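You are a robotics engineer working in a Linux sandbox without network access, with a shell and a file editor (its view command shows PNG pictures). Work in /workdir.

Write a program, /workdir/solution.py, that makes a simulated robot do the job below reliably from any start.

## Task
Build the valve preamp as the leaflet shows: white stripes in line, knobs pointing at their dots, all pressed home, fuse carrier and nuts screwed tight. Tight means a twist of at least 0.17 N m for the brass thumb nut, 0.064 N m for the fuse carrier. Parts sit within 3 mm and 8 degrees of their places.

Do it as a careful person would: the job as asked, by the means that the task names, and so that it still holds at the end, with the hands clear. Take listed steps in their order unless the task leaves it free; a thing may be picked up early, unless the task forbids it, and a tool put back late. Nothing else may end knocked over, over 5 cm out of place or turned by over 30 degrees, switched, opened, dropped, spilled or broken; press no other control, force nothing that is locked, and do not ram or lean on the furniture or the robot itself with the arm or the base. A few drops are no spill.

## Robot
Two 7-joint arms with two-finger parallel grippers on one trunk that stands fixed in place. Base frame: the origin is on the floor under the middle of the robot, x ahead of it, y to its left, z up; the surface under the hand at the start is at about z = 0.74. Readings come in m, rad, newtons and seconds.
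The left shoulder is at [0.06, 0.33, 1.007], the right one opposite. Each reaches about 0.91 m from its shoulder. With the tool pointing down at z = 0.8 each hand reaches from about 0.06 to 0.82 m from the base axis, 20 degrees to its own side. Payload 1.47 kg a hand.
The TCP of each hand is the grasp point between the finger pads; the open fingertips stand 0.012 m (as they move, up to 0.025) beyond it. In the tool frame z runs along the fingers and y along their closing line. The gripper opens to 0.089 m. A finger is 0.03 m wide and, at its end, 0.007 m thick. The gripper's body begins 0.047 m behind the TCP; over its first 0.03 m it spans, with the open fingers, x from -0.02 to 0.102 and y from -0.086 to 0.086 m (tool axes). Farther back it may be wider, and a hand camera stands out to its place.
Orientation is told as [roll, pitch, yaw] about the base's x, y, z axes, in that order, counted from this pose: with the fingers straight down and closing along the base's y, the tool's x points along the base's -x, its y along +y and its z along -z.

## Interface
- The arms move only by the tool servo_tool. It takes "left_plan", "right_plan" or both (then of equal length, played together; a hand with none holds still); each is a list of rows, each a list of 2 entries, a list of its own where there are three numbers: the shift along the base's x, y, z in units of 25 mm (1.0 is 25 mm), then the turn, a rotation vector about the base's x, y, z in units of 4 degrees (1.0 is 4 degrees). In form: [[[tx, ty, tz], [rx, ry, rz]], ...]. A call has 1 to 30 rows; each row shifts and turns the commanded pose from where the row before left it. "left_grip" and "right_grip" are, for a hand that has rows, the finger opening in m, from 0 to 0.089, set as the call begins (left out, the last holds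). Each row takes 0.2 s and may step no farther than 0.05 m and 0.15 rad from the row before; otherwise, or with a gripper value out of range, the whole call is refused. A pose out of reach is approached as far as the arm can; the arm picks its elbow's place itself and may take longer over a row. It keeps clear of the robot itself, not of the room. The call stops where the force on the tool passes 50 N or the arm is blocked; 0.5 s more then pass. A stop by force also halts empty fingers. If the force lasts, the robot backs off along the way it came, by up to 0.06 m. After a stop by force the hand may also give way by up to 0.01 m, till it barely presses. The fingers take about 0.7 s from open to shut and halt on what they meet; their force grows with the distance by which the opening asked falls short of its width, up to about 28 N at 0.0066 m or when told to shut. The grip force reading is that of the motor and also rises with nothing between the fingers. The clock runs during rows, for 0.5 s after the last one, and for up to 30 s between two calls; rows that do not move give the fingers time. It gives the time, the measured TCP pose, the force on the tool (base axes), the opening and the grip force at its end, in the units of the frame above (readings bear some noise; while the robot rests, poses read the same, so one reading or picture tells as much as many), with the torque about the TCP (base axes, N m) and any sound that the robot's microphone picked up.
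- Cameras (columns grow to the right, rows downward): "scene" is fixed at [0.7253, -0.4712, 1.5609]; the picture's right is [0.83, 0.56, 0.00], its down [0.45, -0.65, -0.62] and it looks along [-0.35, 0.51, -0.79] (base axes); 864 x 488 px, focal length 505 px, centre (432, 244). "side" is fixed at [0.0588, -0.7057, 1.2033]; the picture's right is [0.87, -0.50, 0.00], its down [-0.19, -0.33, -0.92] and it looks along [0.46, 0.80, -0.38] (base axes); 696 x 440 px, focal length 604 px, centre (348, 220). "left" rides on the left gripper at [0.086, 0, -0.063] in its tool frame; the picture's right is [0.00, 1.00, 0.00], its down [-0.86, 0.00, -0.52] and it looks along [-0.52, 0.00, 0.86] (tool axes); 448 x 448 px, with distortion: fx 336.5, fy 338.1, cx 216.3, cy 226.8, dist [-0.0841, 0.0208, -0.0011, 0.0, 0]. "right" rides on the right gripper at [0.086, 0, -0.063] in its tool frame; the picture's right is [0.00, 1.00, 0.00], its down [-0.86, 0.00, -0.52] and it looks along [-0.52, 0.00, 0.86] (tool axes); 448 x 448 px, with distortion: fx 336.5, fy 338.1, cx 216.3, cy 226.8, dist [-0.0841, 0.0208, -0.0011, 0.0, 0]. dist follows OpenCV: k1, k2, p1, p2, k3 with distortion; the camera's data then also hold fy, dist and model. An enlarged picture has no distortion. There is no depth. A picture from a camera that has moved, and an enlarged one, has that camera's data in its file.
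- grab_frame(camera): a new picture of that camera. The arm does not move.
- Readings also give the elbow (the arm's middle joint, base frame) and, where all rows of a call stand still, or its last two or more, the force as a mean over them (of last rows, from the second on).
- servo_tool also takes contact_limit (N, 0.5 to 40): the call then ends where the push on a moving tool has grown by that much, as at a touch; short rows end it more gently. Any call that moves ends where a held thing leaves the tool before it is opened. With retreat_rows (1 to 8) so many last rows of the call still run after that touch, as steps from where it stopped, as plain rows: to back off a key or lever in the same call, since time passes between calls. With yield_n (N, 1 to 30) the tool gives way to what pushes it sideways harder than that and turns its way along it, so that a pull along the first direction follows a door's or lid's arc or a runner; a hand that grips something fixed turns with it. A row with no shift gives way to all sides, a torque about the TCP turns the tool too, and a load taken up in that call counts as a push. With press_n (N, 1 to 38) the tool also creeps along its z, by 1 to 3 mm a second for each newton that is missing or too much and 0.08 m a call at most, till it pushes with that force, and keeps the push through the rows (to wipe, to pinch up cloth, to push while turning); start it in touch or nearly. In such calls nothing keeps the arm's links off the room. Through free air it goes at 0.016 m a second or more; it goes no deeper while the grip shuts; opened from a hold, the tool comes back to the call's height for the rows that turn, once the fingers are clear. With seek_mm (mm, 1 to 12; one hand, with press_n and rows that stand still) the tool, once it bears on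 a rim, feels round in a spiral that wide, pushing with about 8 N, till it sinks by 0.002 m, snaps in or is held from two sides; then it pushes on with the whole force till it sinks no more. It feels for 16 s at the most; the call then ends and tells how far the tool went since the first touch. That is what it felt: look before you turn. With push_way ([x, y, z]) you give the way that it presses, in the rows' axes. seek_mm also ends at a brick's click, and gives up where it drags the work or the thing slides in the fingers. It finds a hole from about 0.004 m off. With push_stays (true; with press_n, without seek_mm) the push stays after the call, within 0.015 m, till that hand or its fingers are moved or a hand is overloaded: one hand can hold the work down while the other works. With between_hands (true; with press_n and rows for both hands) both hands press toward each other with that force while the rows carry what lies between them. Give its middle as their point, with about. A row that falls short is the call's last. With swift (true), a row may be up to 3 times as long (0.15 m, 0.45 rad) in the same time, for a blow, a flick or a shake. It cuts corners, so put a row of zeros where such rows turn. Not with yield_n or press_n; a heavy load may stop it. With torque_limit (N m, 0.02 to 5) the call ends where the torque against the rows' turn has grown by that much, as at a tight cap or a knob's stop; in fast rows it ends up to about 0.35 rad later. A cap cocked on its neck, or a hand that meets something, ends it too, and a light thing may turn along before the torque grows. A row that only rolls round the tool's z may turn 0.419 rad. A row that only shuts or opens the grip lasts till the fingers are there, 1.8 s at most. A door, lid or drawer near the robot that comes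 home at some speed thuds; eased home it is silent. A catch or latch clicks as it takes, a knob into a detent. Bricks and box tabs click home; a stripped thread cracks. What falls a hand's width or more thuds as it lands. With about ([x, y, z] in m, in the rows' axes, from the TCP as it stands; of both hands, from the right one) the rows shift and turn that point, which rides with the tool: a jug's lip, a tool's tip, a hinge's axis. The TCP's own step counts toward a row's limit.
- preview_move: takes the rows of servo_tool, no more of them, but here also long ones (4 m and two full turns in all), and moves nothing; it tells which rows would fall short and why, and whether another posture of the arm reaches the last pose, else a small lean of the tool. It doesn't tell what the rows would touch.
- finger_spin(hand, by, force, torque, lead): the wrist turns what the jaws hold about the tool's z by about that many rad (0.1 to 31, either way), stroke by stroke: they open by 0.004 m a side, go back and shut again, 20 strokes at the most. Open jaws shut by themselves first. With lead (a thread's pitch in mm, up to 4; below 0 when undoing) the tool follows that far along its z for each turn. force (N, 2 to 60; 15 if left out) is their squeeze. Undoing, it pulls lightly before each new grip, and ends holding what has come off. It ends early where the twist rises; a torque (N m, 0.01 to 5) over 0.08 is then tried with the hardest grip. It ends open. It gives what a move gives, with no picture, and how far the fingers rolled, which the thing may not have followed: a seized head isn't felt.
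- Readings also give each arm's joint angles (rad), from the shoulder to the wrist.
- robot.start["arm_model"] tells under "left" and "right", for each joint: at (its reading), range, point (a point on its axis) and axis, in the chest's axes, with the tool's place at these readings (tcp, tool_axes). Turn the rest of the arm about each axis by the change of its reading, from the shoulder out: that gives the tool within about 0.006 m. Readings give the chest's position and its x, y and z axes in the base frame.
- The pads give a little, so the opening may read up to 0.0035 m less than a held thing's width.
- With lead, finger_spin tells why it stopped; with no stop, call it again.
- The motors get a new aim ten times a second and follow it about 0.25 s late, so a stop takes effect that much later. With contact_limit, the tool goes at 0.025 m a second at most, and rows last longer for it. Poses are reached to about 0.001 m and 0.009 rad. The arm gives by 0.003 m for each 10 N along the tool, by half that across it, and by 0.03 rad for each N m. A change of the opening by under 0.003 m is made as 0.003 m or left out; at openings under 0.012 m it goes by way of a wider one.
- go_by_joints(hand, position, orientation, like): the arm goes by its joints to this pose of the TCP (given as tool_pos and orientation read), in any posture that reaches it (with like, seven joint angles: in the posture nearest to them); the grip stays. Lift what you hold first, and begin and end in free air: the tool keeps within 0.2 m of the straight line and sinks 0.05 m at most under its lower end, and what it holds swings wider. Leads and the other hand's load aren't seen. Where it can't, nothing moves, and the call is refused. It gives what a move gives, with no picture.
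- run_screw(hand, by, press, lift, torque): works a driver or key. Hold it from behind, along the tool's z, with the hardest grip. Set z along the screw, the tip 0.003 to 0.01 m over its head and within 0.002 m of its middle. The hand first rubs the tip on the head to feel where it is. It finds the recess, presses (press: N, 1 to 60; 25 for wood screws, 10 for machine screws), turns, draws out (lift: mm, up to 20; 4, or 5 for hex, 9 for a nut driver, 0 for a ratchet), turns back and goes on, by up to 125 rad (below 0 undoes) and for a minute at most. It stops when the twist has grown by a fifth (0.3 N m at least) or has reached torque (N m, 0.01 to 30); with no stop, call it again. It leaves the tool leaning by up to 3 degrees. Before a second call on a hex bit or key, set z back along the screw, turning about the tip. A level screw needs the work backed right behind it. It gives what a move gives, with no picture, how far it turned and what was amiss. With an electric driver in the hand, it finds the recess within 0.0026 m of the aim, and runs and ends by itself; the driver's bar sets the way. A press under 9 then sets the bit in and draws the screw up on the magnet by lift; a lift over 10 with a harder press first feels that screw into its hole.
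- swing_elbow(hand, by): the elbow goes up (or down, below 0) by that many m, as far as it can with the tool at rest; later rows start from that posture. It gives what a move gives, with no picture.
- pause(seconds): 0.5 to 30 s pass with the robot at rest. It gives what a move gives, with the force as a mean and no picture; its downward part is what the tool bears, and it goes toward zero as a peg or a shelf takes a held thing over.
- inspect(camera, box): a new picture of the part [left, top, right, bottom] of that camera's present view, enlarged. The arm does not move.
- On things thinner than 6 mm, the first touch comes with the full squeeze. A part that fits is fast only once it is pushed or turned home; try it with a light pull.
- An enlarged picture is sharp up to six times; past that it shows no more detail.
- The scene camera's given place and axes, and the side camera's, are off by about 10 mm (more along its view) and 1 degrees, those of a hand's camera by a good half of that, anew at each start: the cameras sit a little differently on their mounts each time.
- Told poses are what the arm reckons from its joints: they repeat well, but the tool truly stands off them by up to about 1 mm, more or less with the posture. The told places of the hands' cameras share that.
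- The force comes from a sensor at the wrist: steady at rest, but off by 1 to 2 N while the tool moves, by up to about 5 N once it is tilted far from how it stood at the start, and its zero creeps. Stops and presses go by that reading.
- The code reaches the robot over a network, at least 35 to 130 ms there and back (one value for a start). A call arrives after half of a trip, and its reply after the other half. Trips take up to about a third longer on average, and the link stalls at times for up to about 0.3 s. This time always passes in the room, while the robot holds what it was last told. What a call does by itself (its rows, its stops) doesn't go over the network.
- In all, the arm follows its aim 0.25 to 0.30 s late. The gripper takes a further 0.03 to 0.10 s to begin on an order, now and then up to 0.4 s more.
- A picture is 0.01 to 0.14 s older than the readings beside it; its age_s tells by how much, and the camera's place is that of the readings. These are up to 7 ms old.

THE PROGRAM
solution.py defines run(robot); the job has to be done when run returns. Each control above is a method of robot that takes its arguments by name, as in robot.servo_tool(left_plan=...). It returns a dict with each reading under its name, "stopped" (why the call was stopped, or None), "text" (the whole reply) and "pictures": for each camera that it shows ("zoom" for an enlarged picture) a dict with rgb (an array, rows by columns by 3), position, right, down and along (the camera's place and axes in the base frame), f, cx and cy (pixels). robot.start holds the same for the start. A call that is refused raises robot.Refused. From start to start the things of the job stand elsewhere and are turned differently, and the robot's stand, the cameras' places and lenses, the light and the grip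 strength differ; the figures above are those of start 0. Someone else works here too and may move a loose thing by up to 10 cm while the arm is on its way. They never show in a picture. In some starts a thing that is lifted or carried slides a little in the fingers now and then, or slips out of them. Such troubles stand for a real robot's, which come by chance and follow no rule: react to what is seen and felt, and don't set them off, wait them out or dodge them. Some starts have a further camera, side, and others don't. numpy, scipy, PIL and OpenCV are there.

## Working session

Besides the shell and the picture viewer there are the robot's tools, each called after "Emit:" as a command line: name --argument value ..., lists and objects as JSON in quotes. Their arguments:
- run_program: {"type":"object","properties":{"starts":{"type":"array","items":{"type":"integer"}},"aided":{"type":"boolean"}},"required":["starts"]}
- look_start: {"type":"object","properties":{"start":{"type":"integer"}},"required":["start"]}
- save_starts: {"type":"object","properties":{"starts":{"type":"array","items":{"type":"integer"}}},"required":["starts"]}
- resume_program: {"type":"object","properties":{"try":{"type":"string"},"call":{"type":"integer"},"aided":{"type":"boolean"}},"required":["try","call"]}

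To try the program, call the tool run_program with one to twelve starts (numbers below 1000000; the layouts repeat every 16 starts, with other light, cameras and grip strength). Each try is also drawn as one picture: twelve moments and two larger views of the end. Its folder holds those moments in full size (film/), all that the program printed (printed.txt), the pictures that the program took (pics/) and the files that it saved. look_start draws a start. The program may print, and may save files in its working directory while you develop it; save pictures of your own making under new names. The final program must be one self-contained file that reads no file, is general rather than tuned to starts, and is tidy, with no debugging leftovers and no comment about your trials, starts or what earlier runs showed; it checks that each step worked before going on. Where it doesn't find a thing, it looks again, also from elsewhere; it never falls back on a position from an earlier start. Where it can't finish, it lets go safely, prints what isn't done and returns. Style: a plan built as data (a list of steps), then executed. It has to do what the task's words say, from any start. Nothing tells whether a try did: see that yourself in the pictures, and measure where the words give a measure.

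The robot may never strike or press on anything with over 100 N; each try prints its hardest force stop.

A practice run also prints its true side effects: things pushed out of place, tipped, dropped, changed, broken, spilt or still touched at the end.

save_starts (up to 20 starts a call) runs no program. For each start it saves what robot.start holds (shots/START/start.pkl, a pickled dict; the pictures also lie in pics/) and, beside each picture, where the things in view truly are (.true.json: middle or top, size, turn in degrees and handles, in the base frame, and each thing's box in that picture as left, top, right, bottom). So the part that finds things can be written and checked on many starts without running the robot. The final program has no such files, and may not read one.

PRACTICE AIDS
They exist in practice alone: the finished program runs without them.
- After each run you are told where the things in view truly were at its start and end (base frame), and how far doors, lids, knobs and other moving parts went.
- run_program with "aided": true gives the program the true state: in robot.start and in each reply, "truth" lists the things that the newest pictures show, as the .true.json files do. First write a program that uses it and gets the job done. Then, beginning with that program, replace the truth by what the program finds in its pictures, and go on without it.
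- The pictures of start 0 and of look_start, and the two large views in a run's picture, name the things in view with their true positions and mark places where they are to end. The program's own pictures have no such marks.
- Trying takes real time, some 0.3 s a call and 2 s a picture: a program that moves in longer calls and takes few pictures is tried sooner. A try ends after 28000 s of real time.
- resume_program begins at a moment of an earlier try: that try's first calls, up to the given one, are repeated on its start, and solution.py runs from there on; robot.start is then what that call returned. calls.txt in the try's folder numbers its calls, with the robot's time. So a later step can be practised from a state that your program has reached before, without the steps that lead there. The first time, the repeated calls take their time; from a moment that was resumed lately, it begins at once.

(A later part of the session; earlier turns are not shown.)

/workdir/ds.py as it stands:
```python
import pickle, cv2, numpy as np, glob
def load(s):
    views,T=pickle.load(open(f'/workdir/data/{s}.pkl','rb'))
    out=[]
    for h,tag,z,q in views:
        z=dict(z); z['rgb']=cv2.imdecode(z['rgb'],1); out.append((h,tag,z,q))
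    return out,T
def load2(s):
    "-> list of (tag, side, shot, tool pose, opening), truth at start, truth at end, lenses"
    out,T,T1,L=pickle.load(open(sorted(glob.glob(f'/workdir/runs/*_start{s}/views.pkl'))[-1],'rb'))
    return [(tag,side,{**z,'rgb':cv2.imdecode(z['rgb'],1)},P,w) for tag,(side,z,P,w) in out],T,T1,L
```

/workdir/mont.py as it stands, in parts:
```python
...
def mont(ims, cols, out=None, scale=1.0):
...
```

View /workdir/v/o1.png

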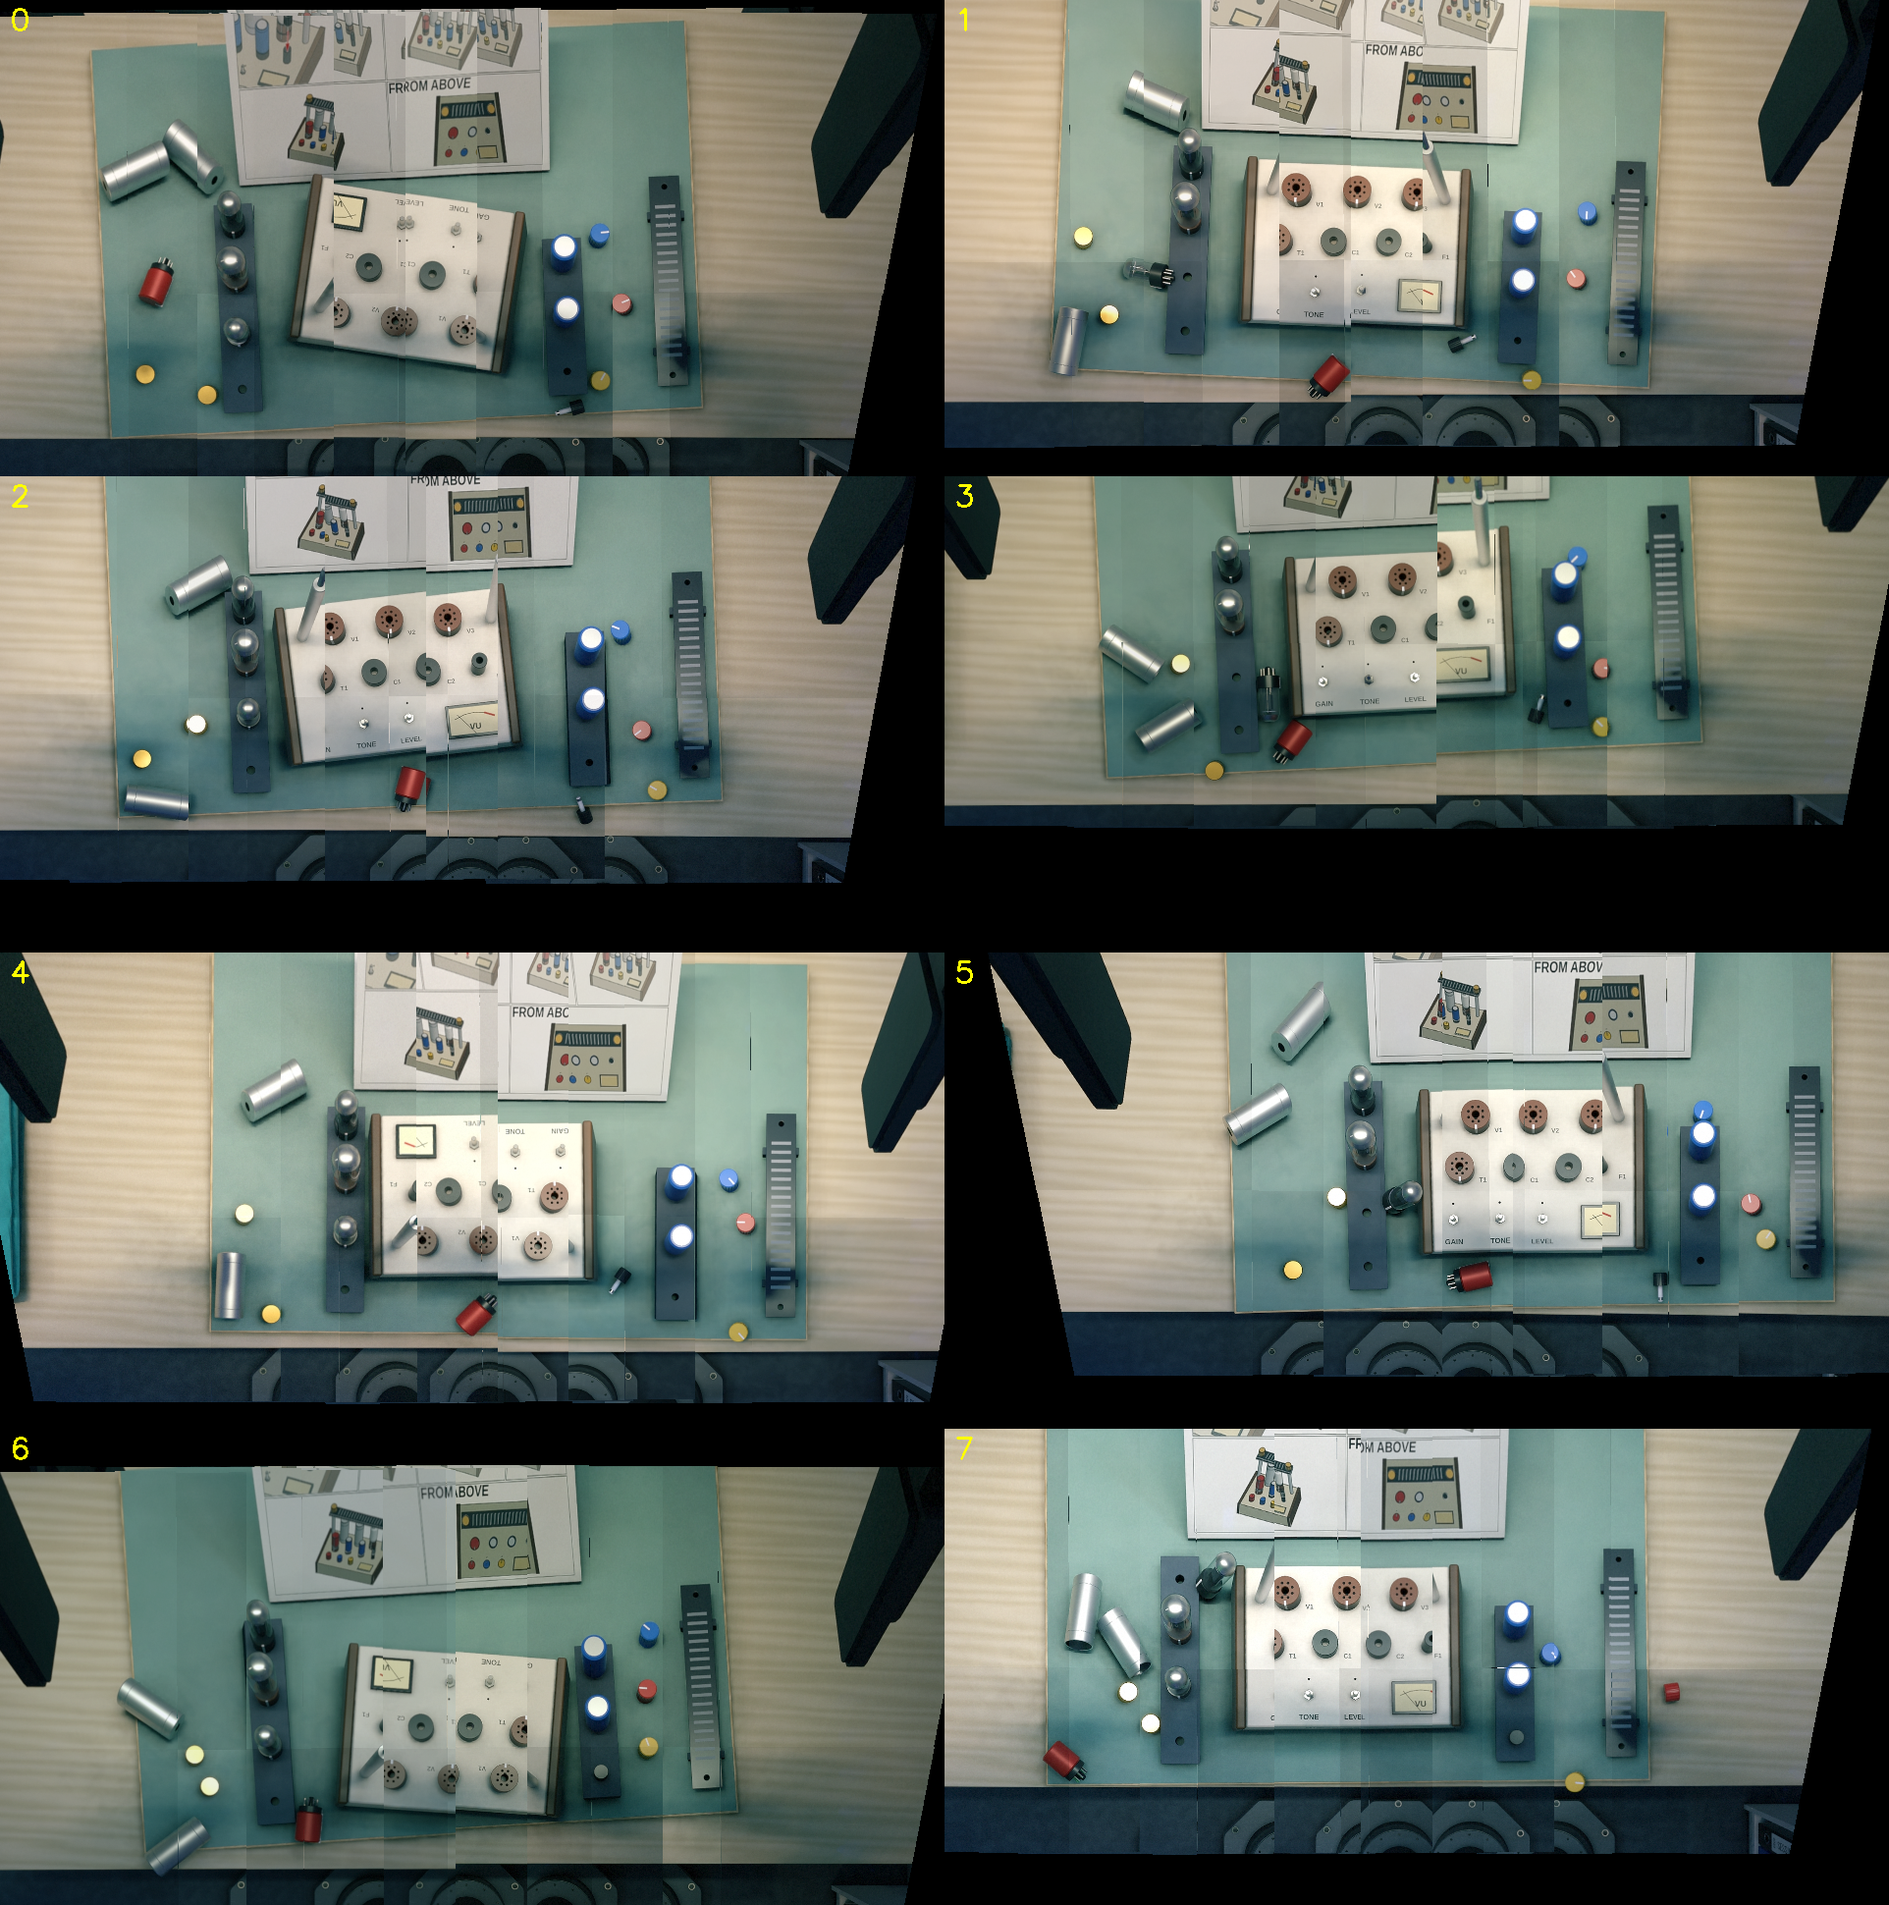

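View /workdir/v/o2.png

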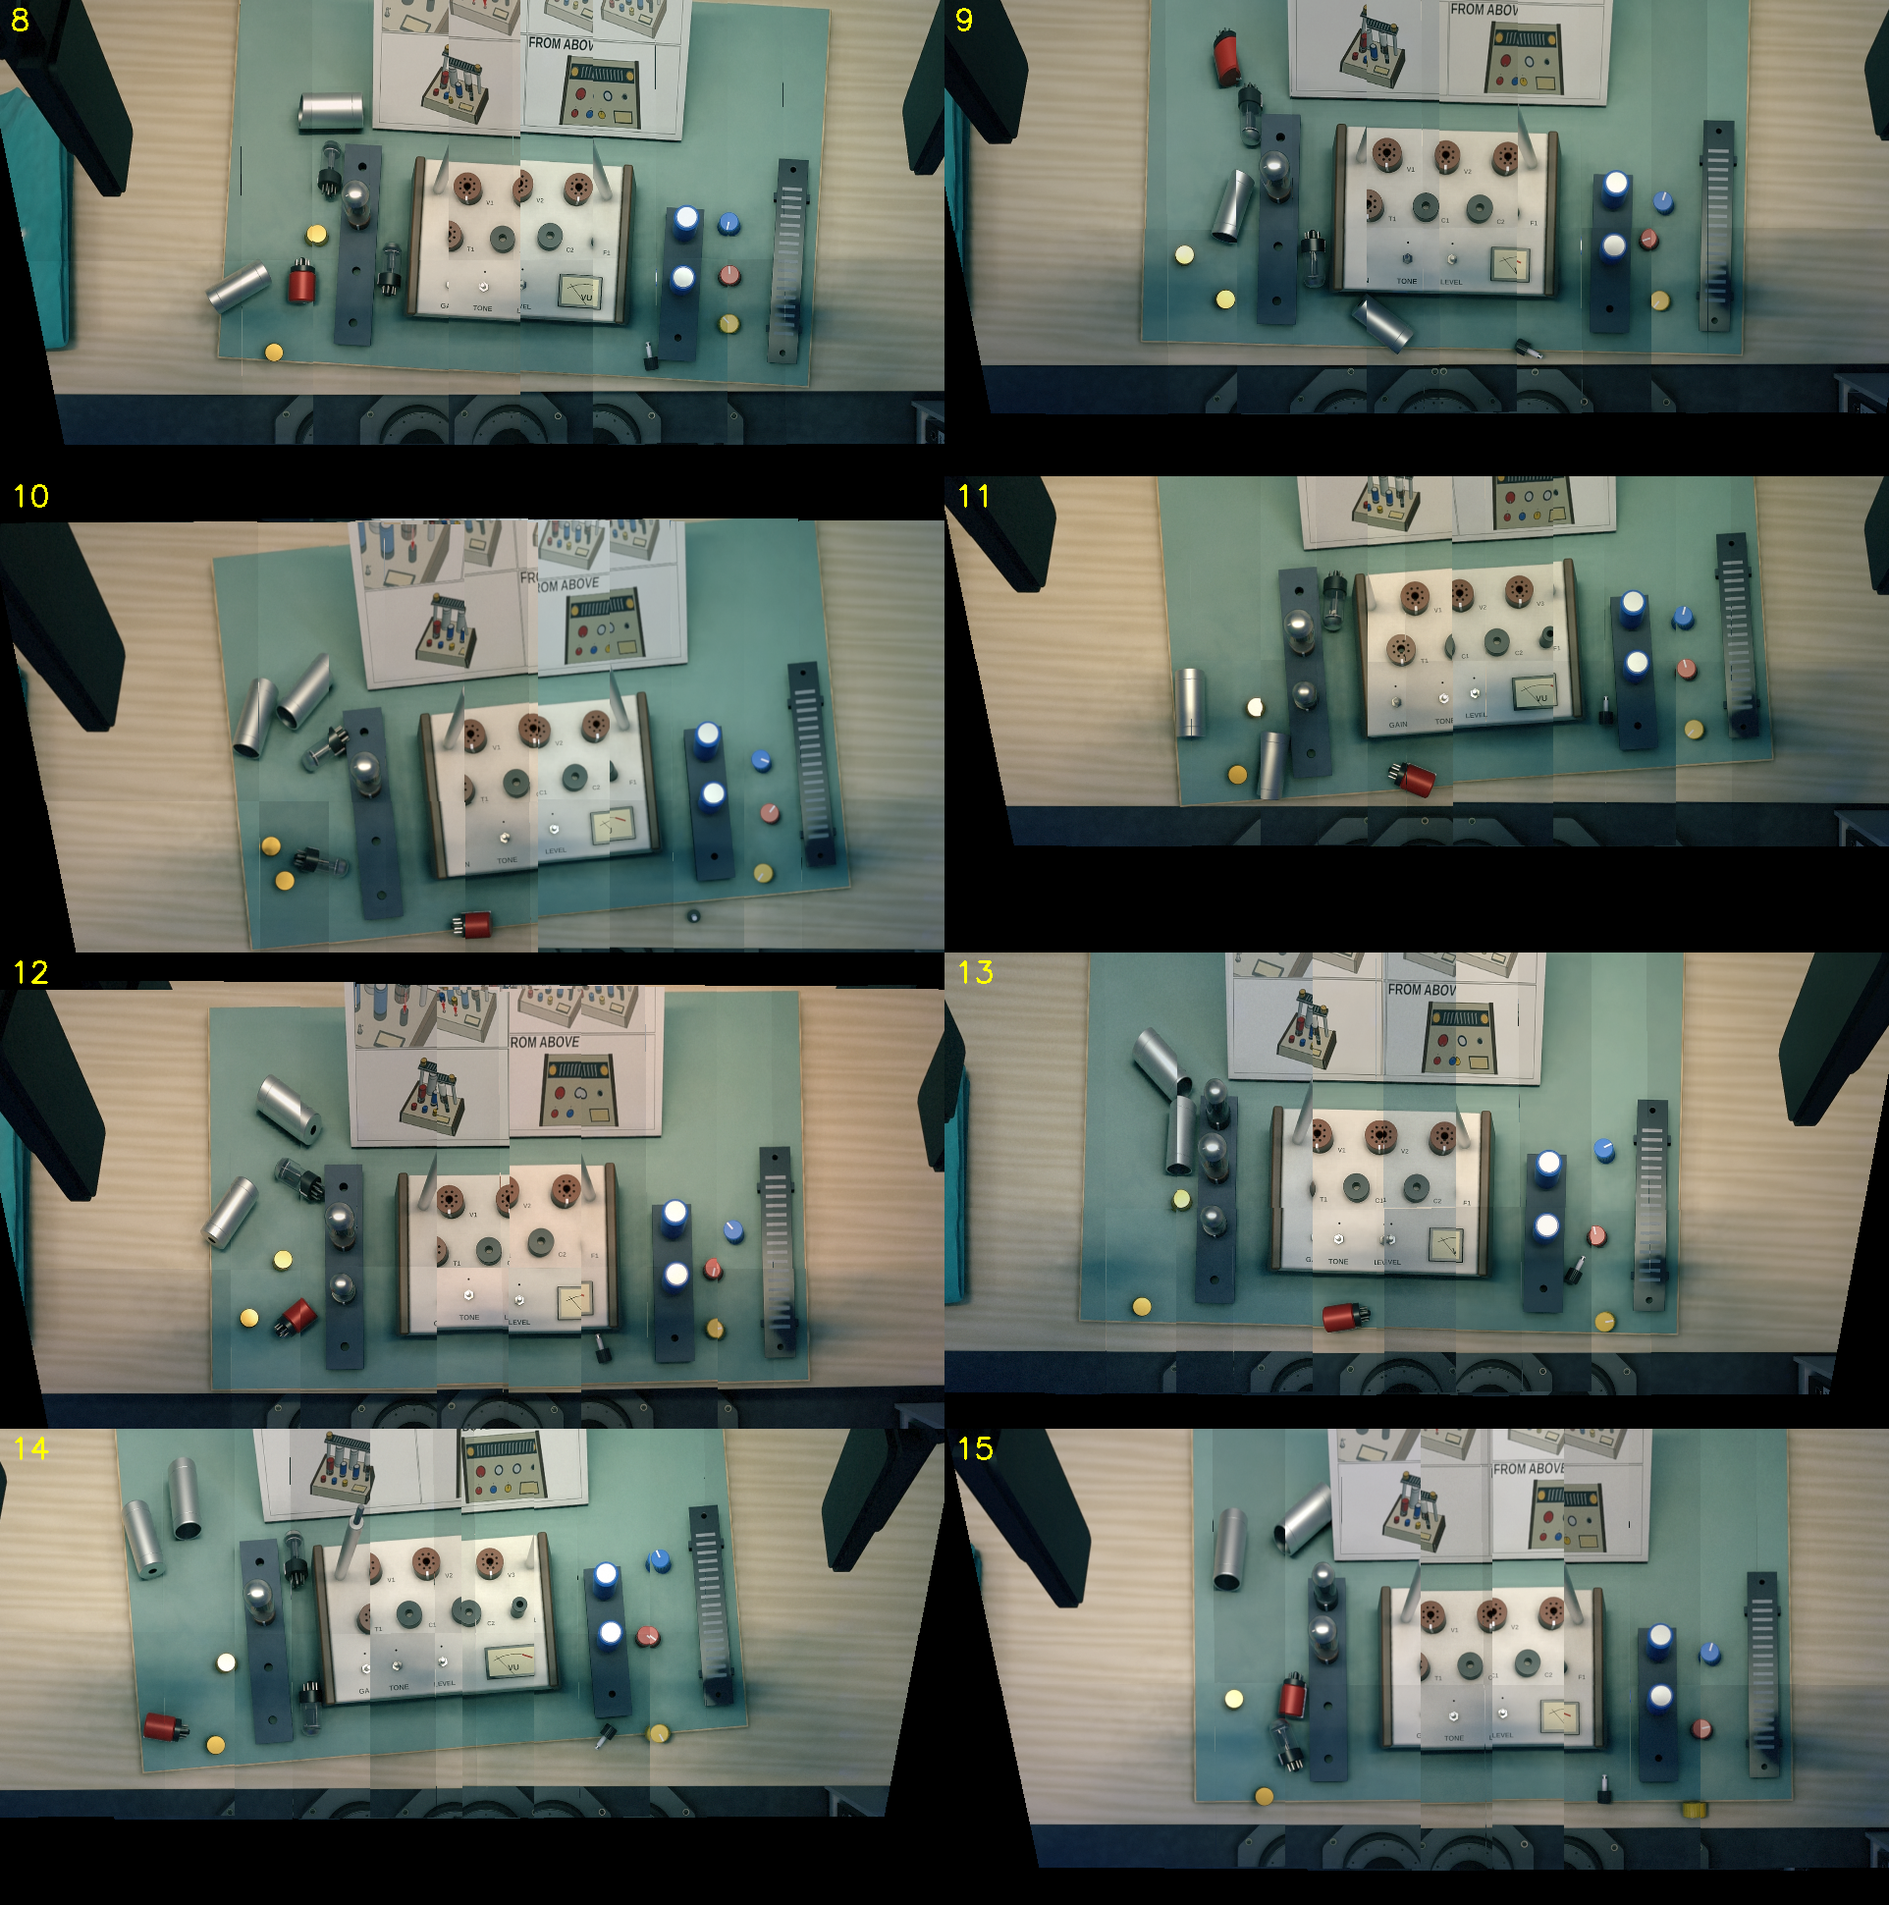

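```bash
cd /workdir; cat mont.py; python3 -c "
import ds
V,T,T1,L=ds.load2(16)
for k,t in enumerate(T): print(k,{a:b for a,b in t.items() if a not in ('box','boxes')})
print(L)
print([ (t,s) for t,s,_,_,_ in V])
"
```

```text
import sys, cv2, numpy as np
def mont(ims, cols, out=None, scale=1.0):
    ims=[cv2.imread(i) if isinstance(i,str) else i for i in ims]
    ims=[cv2.cvtColor(i,cv2.COLOR_GRAY2BGR) if i.ndim==2 else i for i in ims]
    if scale!=1: ims=[cv2.resize(i,None,fx=scale,fy=scale,interpolation=cv2.INTER_AREA if scale<1 else cv2.INTER_CUBIC) for i in ims]
    h=max(i.shape[0] for i in ims); w=max(i.shape[1] for i in ims)
    rows=(len(ims)+cols-1)//cols
    M=np.zeros((rows*h,cols*w,3),np.uint8)
    for k,i in enumerate(ims):
        r,c=divmod(k,cols); M[r*h:r*h+i.shape[0],c*w:c*w+i.shape[1]]=i
    if out: cv2.imwrite(out,M)
    return M
if __name__=='__main__':
    mont(sys.argv[4:],int(sys.argv[2]),sys.argv[1],float(sys.argv[3]))
0 {'name': 'preamp chassis', 'centre': [0.475, 0.115, 0.834], 'size': [0.304, 0.194, 0.165], 'yaw': 82.0, 'tilt': 0, 'foot_top_z': [0.752, 0.917]}
1 {'name': 'black valve guard', 'centre': [0.478, -0.236, 0.766], 'size': [0.272, 0.04, 0.008], 'yaw': 3.0, 'tilt': 0, 'foot_top_z': [0.762, 0.77]}
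2 {'name': 'small valve', 'centre': [0.408, 0.341, 0.791], 'size': [0.031, 0.031, 0.073], 'yaw': -87.0, 'tilt': 0, 'foot_top_z': [0.755, 0.828]}
3 {'name': 'small valve', 'centre': [0.548, 0.349, 0.791], 'size': [0.031, 0.031, 0.073], 'yaw': -87.0, 'tilt': 0, 'foot_top_z': [0.755, 0.828]}
4 {'name': 'large valve', 'centre': [0.478, 0.345, 0.799], 'size': [0.033, 0.033, 0.089], 'yaw': -87.0, 'tilt': 0, 'foot_top_z': [0.755, 0.844]}
5 {'name': 'red input transformer', 'centre': [0.478, 0.45, 0.769], 'size': [0.034, 0.034, 0.059], 'yaw': -111.0, 'tilt': 90, 'foot_top_z': [0.75, 0.789]}
6 {'name': 'blue capacitor', 'centre': [0.431, -0.098, 0.793], 'size': [0.03, 0.03, 0.054], 'yaw': -87.0, 'tilt': 0, 'foot_top_z': [0.765, 0.82]}
7 {'name': 'screening can', 'centre': [0.635, 0.404, 0.771], 'size': [0.038, 0.038, 0.083], 'yaw': 138.0, 'tilt': 90, 'foot_top_z': [0.748, 0.794]}
8 {'name': 'brass thumb nut', 'centre': [0.331, 0.383, 0.76], 'size': [0.025, 0.025, 0.016], 'yaw': -72.0, 'tilt': 0, 'foot_top_z': [0.752, 0.768]}
9 {'name': 'blue capacitor', 'centre': [0.501, -0.094, 0.793], 'size': [0.03, 0.03, 0.054], 'yaw': -87.0, 'tilt': 0, 'foot_top_z': [0.765, 0.82]}
10 {'name': 'screening can', 'centre': [0.617, 0.481, 0.771], 'size': [0.038, 0.038, 0.083], 'yaw': -155.0, 'tilt': 90, 'foot_top_z': [0.746, 0.796]}
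11 {'name': 'brass thumb nut', 'centre': [0.357, 0.467, 0.76], 'size': [0.025, 0.025, 0.016], 'yaw': 148.0, 'tilt': 0, 'foot_top_z': [0.752, 0.768]}
12 {'name': 'fuse carrier', 'centre': [0.31, -0.106, 0.762], 'size': [0.019, 0.019, 0.038], 'yaw': -163.0, 'tilt': 90, 'foot_top_z': [0.751, 0.772]}
13 {'name': 'red pointer knob', 'centre': [0.449, -0.175, 0.761], 'size': [0.025, 0.025, 0.019], 'yaw': -158.0, 'tilt': 0, 'foot_top_z': [0.752, 0.771]}
14 {'name': 'blue pointer knob', 'centre': [0.54, -0.144, 0.761], 'size': [0.025, 0.025, 0.019], 'yaw': -174.0, 'tilt': 0, 'foot_top_z': [0.752, 0.771]}
15 {'name': 'yellow pointer knob', 'centre': [0.349, -0.145, 0.761], 'size': [0.025, 0.025, 0.019], 'yaw': -119.0, 'tilt': 0, 'foot_top_z': [0.752, 0.771]}
{'left': {'position': array([0.3596, 0.2623, 1.0954]), 'right': array([ 5.0e-04,  1.0e+00, -1.1e-03]), 'down': array([8.563e-01, 2.000e-04, 5.165e-01]), 'along': array([ 0.5165, -0.0012, -0.8563]), 'f': 336.5, 'cx': 216.3, 'cy': 226.8, 'fy': 338.1, 'dist': array([-0.0841,  0.0208, -0.0011,  0.    ,  0.    ]), 'model': 'radial', 'age_s': 0.021}, 'right': {'position': array([ 0.2894, -0.1087,  1.1798]), 'right': array([-6.0e-04,  1.0e+00, -1.3e-03]), 'down': array([0.857 , 0.0011, 0.5153]), 'along': array([ 5.153e-01, -7.000e-04, -8.570e-01]), 'f': 336.5, 'cx': 216.3, 'cy': 226.8, 'fy': 338.1, 'dist': array([-0.0841,  0.0208, -0.0011,  0.    ,  0.    ]), 'model': 'radial', 'age_s': 0.035}}
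[('first', 'left'), ('first', 'left'), ('first', 'left'), ('first', 'left'), ('survey', 'left'), ('survey', 'left'), ('survey', 'left'), ('survey', 'left'), ('survey', 'left'), ('survey', 'left'), ('survey', 'left'), ('survey', 'left'), ('survey', 'left'), ('survey', 'left'), ('survey', 'left'), ('survey', 'left'), ('survey', 'left'), ('survey', 'left'), ('survey', 'left'), ('survey', 'left'), ('cal', 'left'), ('cal', 'left'), ('cal', 'left'), ('cal', 'left'), (2, 'left'), (2, 'left'), (2, 'left'), (3, 'left'), (3, 'left'), (3, 'left'), (4, 'left'), (4, 'left'), (4, 'left'), (5, 'left'), (5, 'left'), (5, 'left'), (7, 'left'), (7, 'left'), (7, 'left'), (8, 'left'), (8, 'left'), (8, 'left'), (10, 'left'), (10, 'left'), (10, 'left'), (11, 'left'), (11, 'left'), (11, 'left'), ('first', 'right'), ('first', 'right'), ('first', 'right'), ('first', 'right'), ('survey', 'right'), ('survey', 'right'), ('survey', 'right'), ('survey', 'right'), ('survey', 'right'), ('survey', 'right'), ('survey', 'right'), ('survey', 'right'), ('survey', 'right'), ('survey', 'right'), ('survey', 'right'), ('survey', 'right'), ('survey', 'right'), ('survey', 'right'), ('survey', 'right'), ('survey', 'right'), ('cal', 'right'), ('cal', 'right'), ('cal', 'right'), ('cal', 'right'), (6, 'right'), (6, 'right'), (6, 'right'), (9, 'right'), (9, 'right'), (9, 'right'), (12, 'right'), (12, 'right'), (12, 'right'), (13, 'right'), (13, 'right'), (13, 'right'), (14, 'right'), (14, 'right'), (14, 'right'), (15, 'right'), (15, 'right'), (15, 'right')]
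```

```bash
cd /workdir; cat > dev/show.py <<'E'
import sys; sys.path[:0]=['/workdir']
import ds, numpy as np, cv2
from mont import mont
def pick(name,starts,cond=lambda t:True):
    ims=[]
    for s in starts:
        V,T,T1,L=ds.load2(s)
        for tag,side,z,P,w in V:
            if isinstance(tag,int) and name in T[tag]['name'] and cond(T[tag]):
                im=z['rgb'][...,::-1].copy(); cv2.putText(im,f'{s}:{tag}',(5,25),0,.8,(0,255,255),2); ims.append(im)
    return ims
if __name__=='__main__':
    ims=pick('small valve',[16])[:3]+pick('large',[16])+pick('small valve',[24])+pick('transformer',[16,17])+pick('can',[16])
    mont(ims,6,'v/a.png',.72)
    ims=pick('capacitor',[16])[:3]+pick('fuse',[16,22,26])+pick('nut',[16])[:3]+pick('knob',[23])
    mont(ims,6,'v/b.png',.72)
E
python3 dev/show.py
```

```text
(no output)
```

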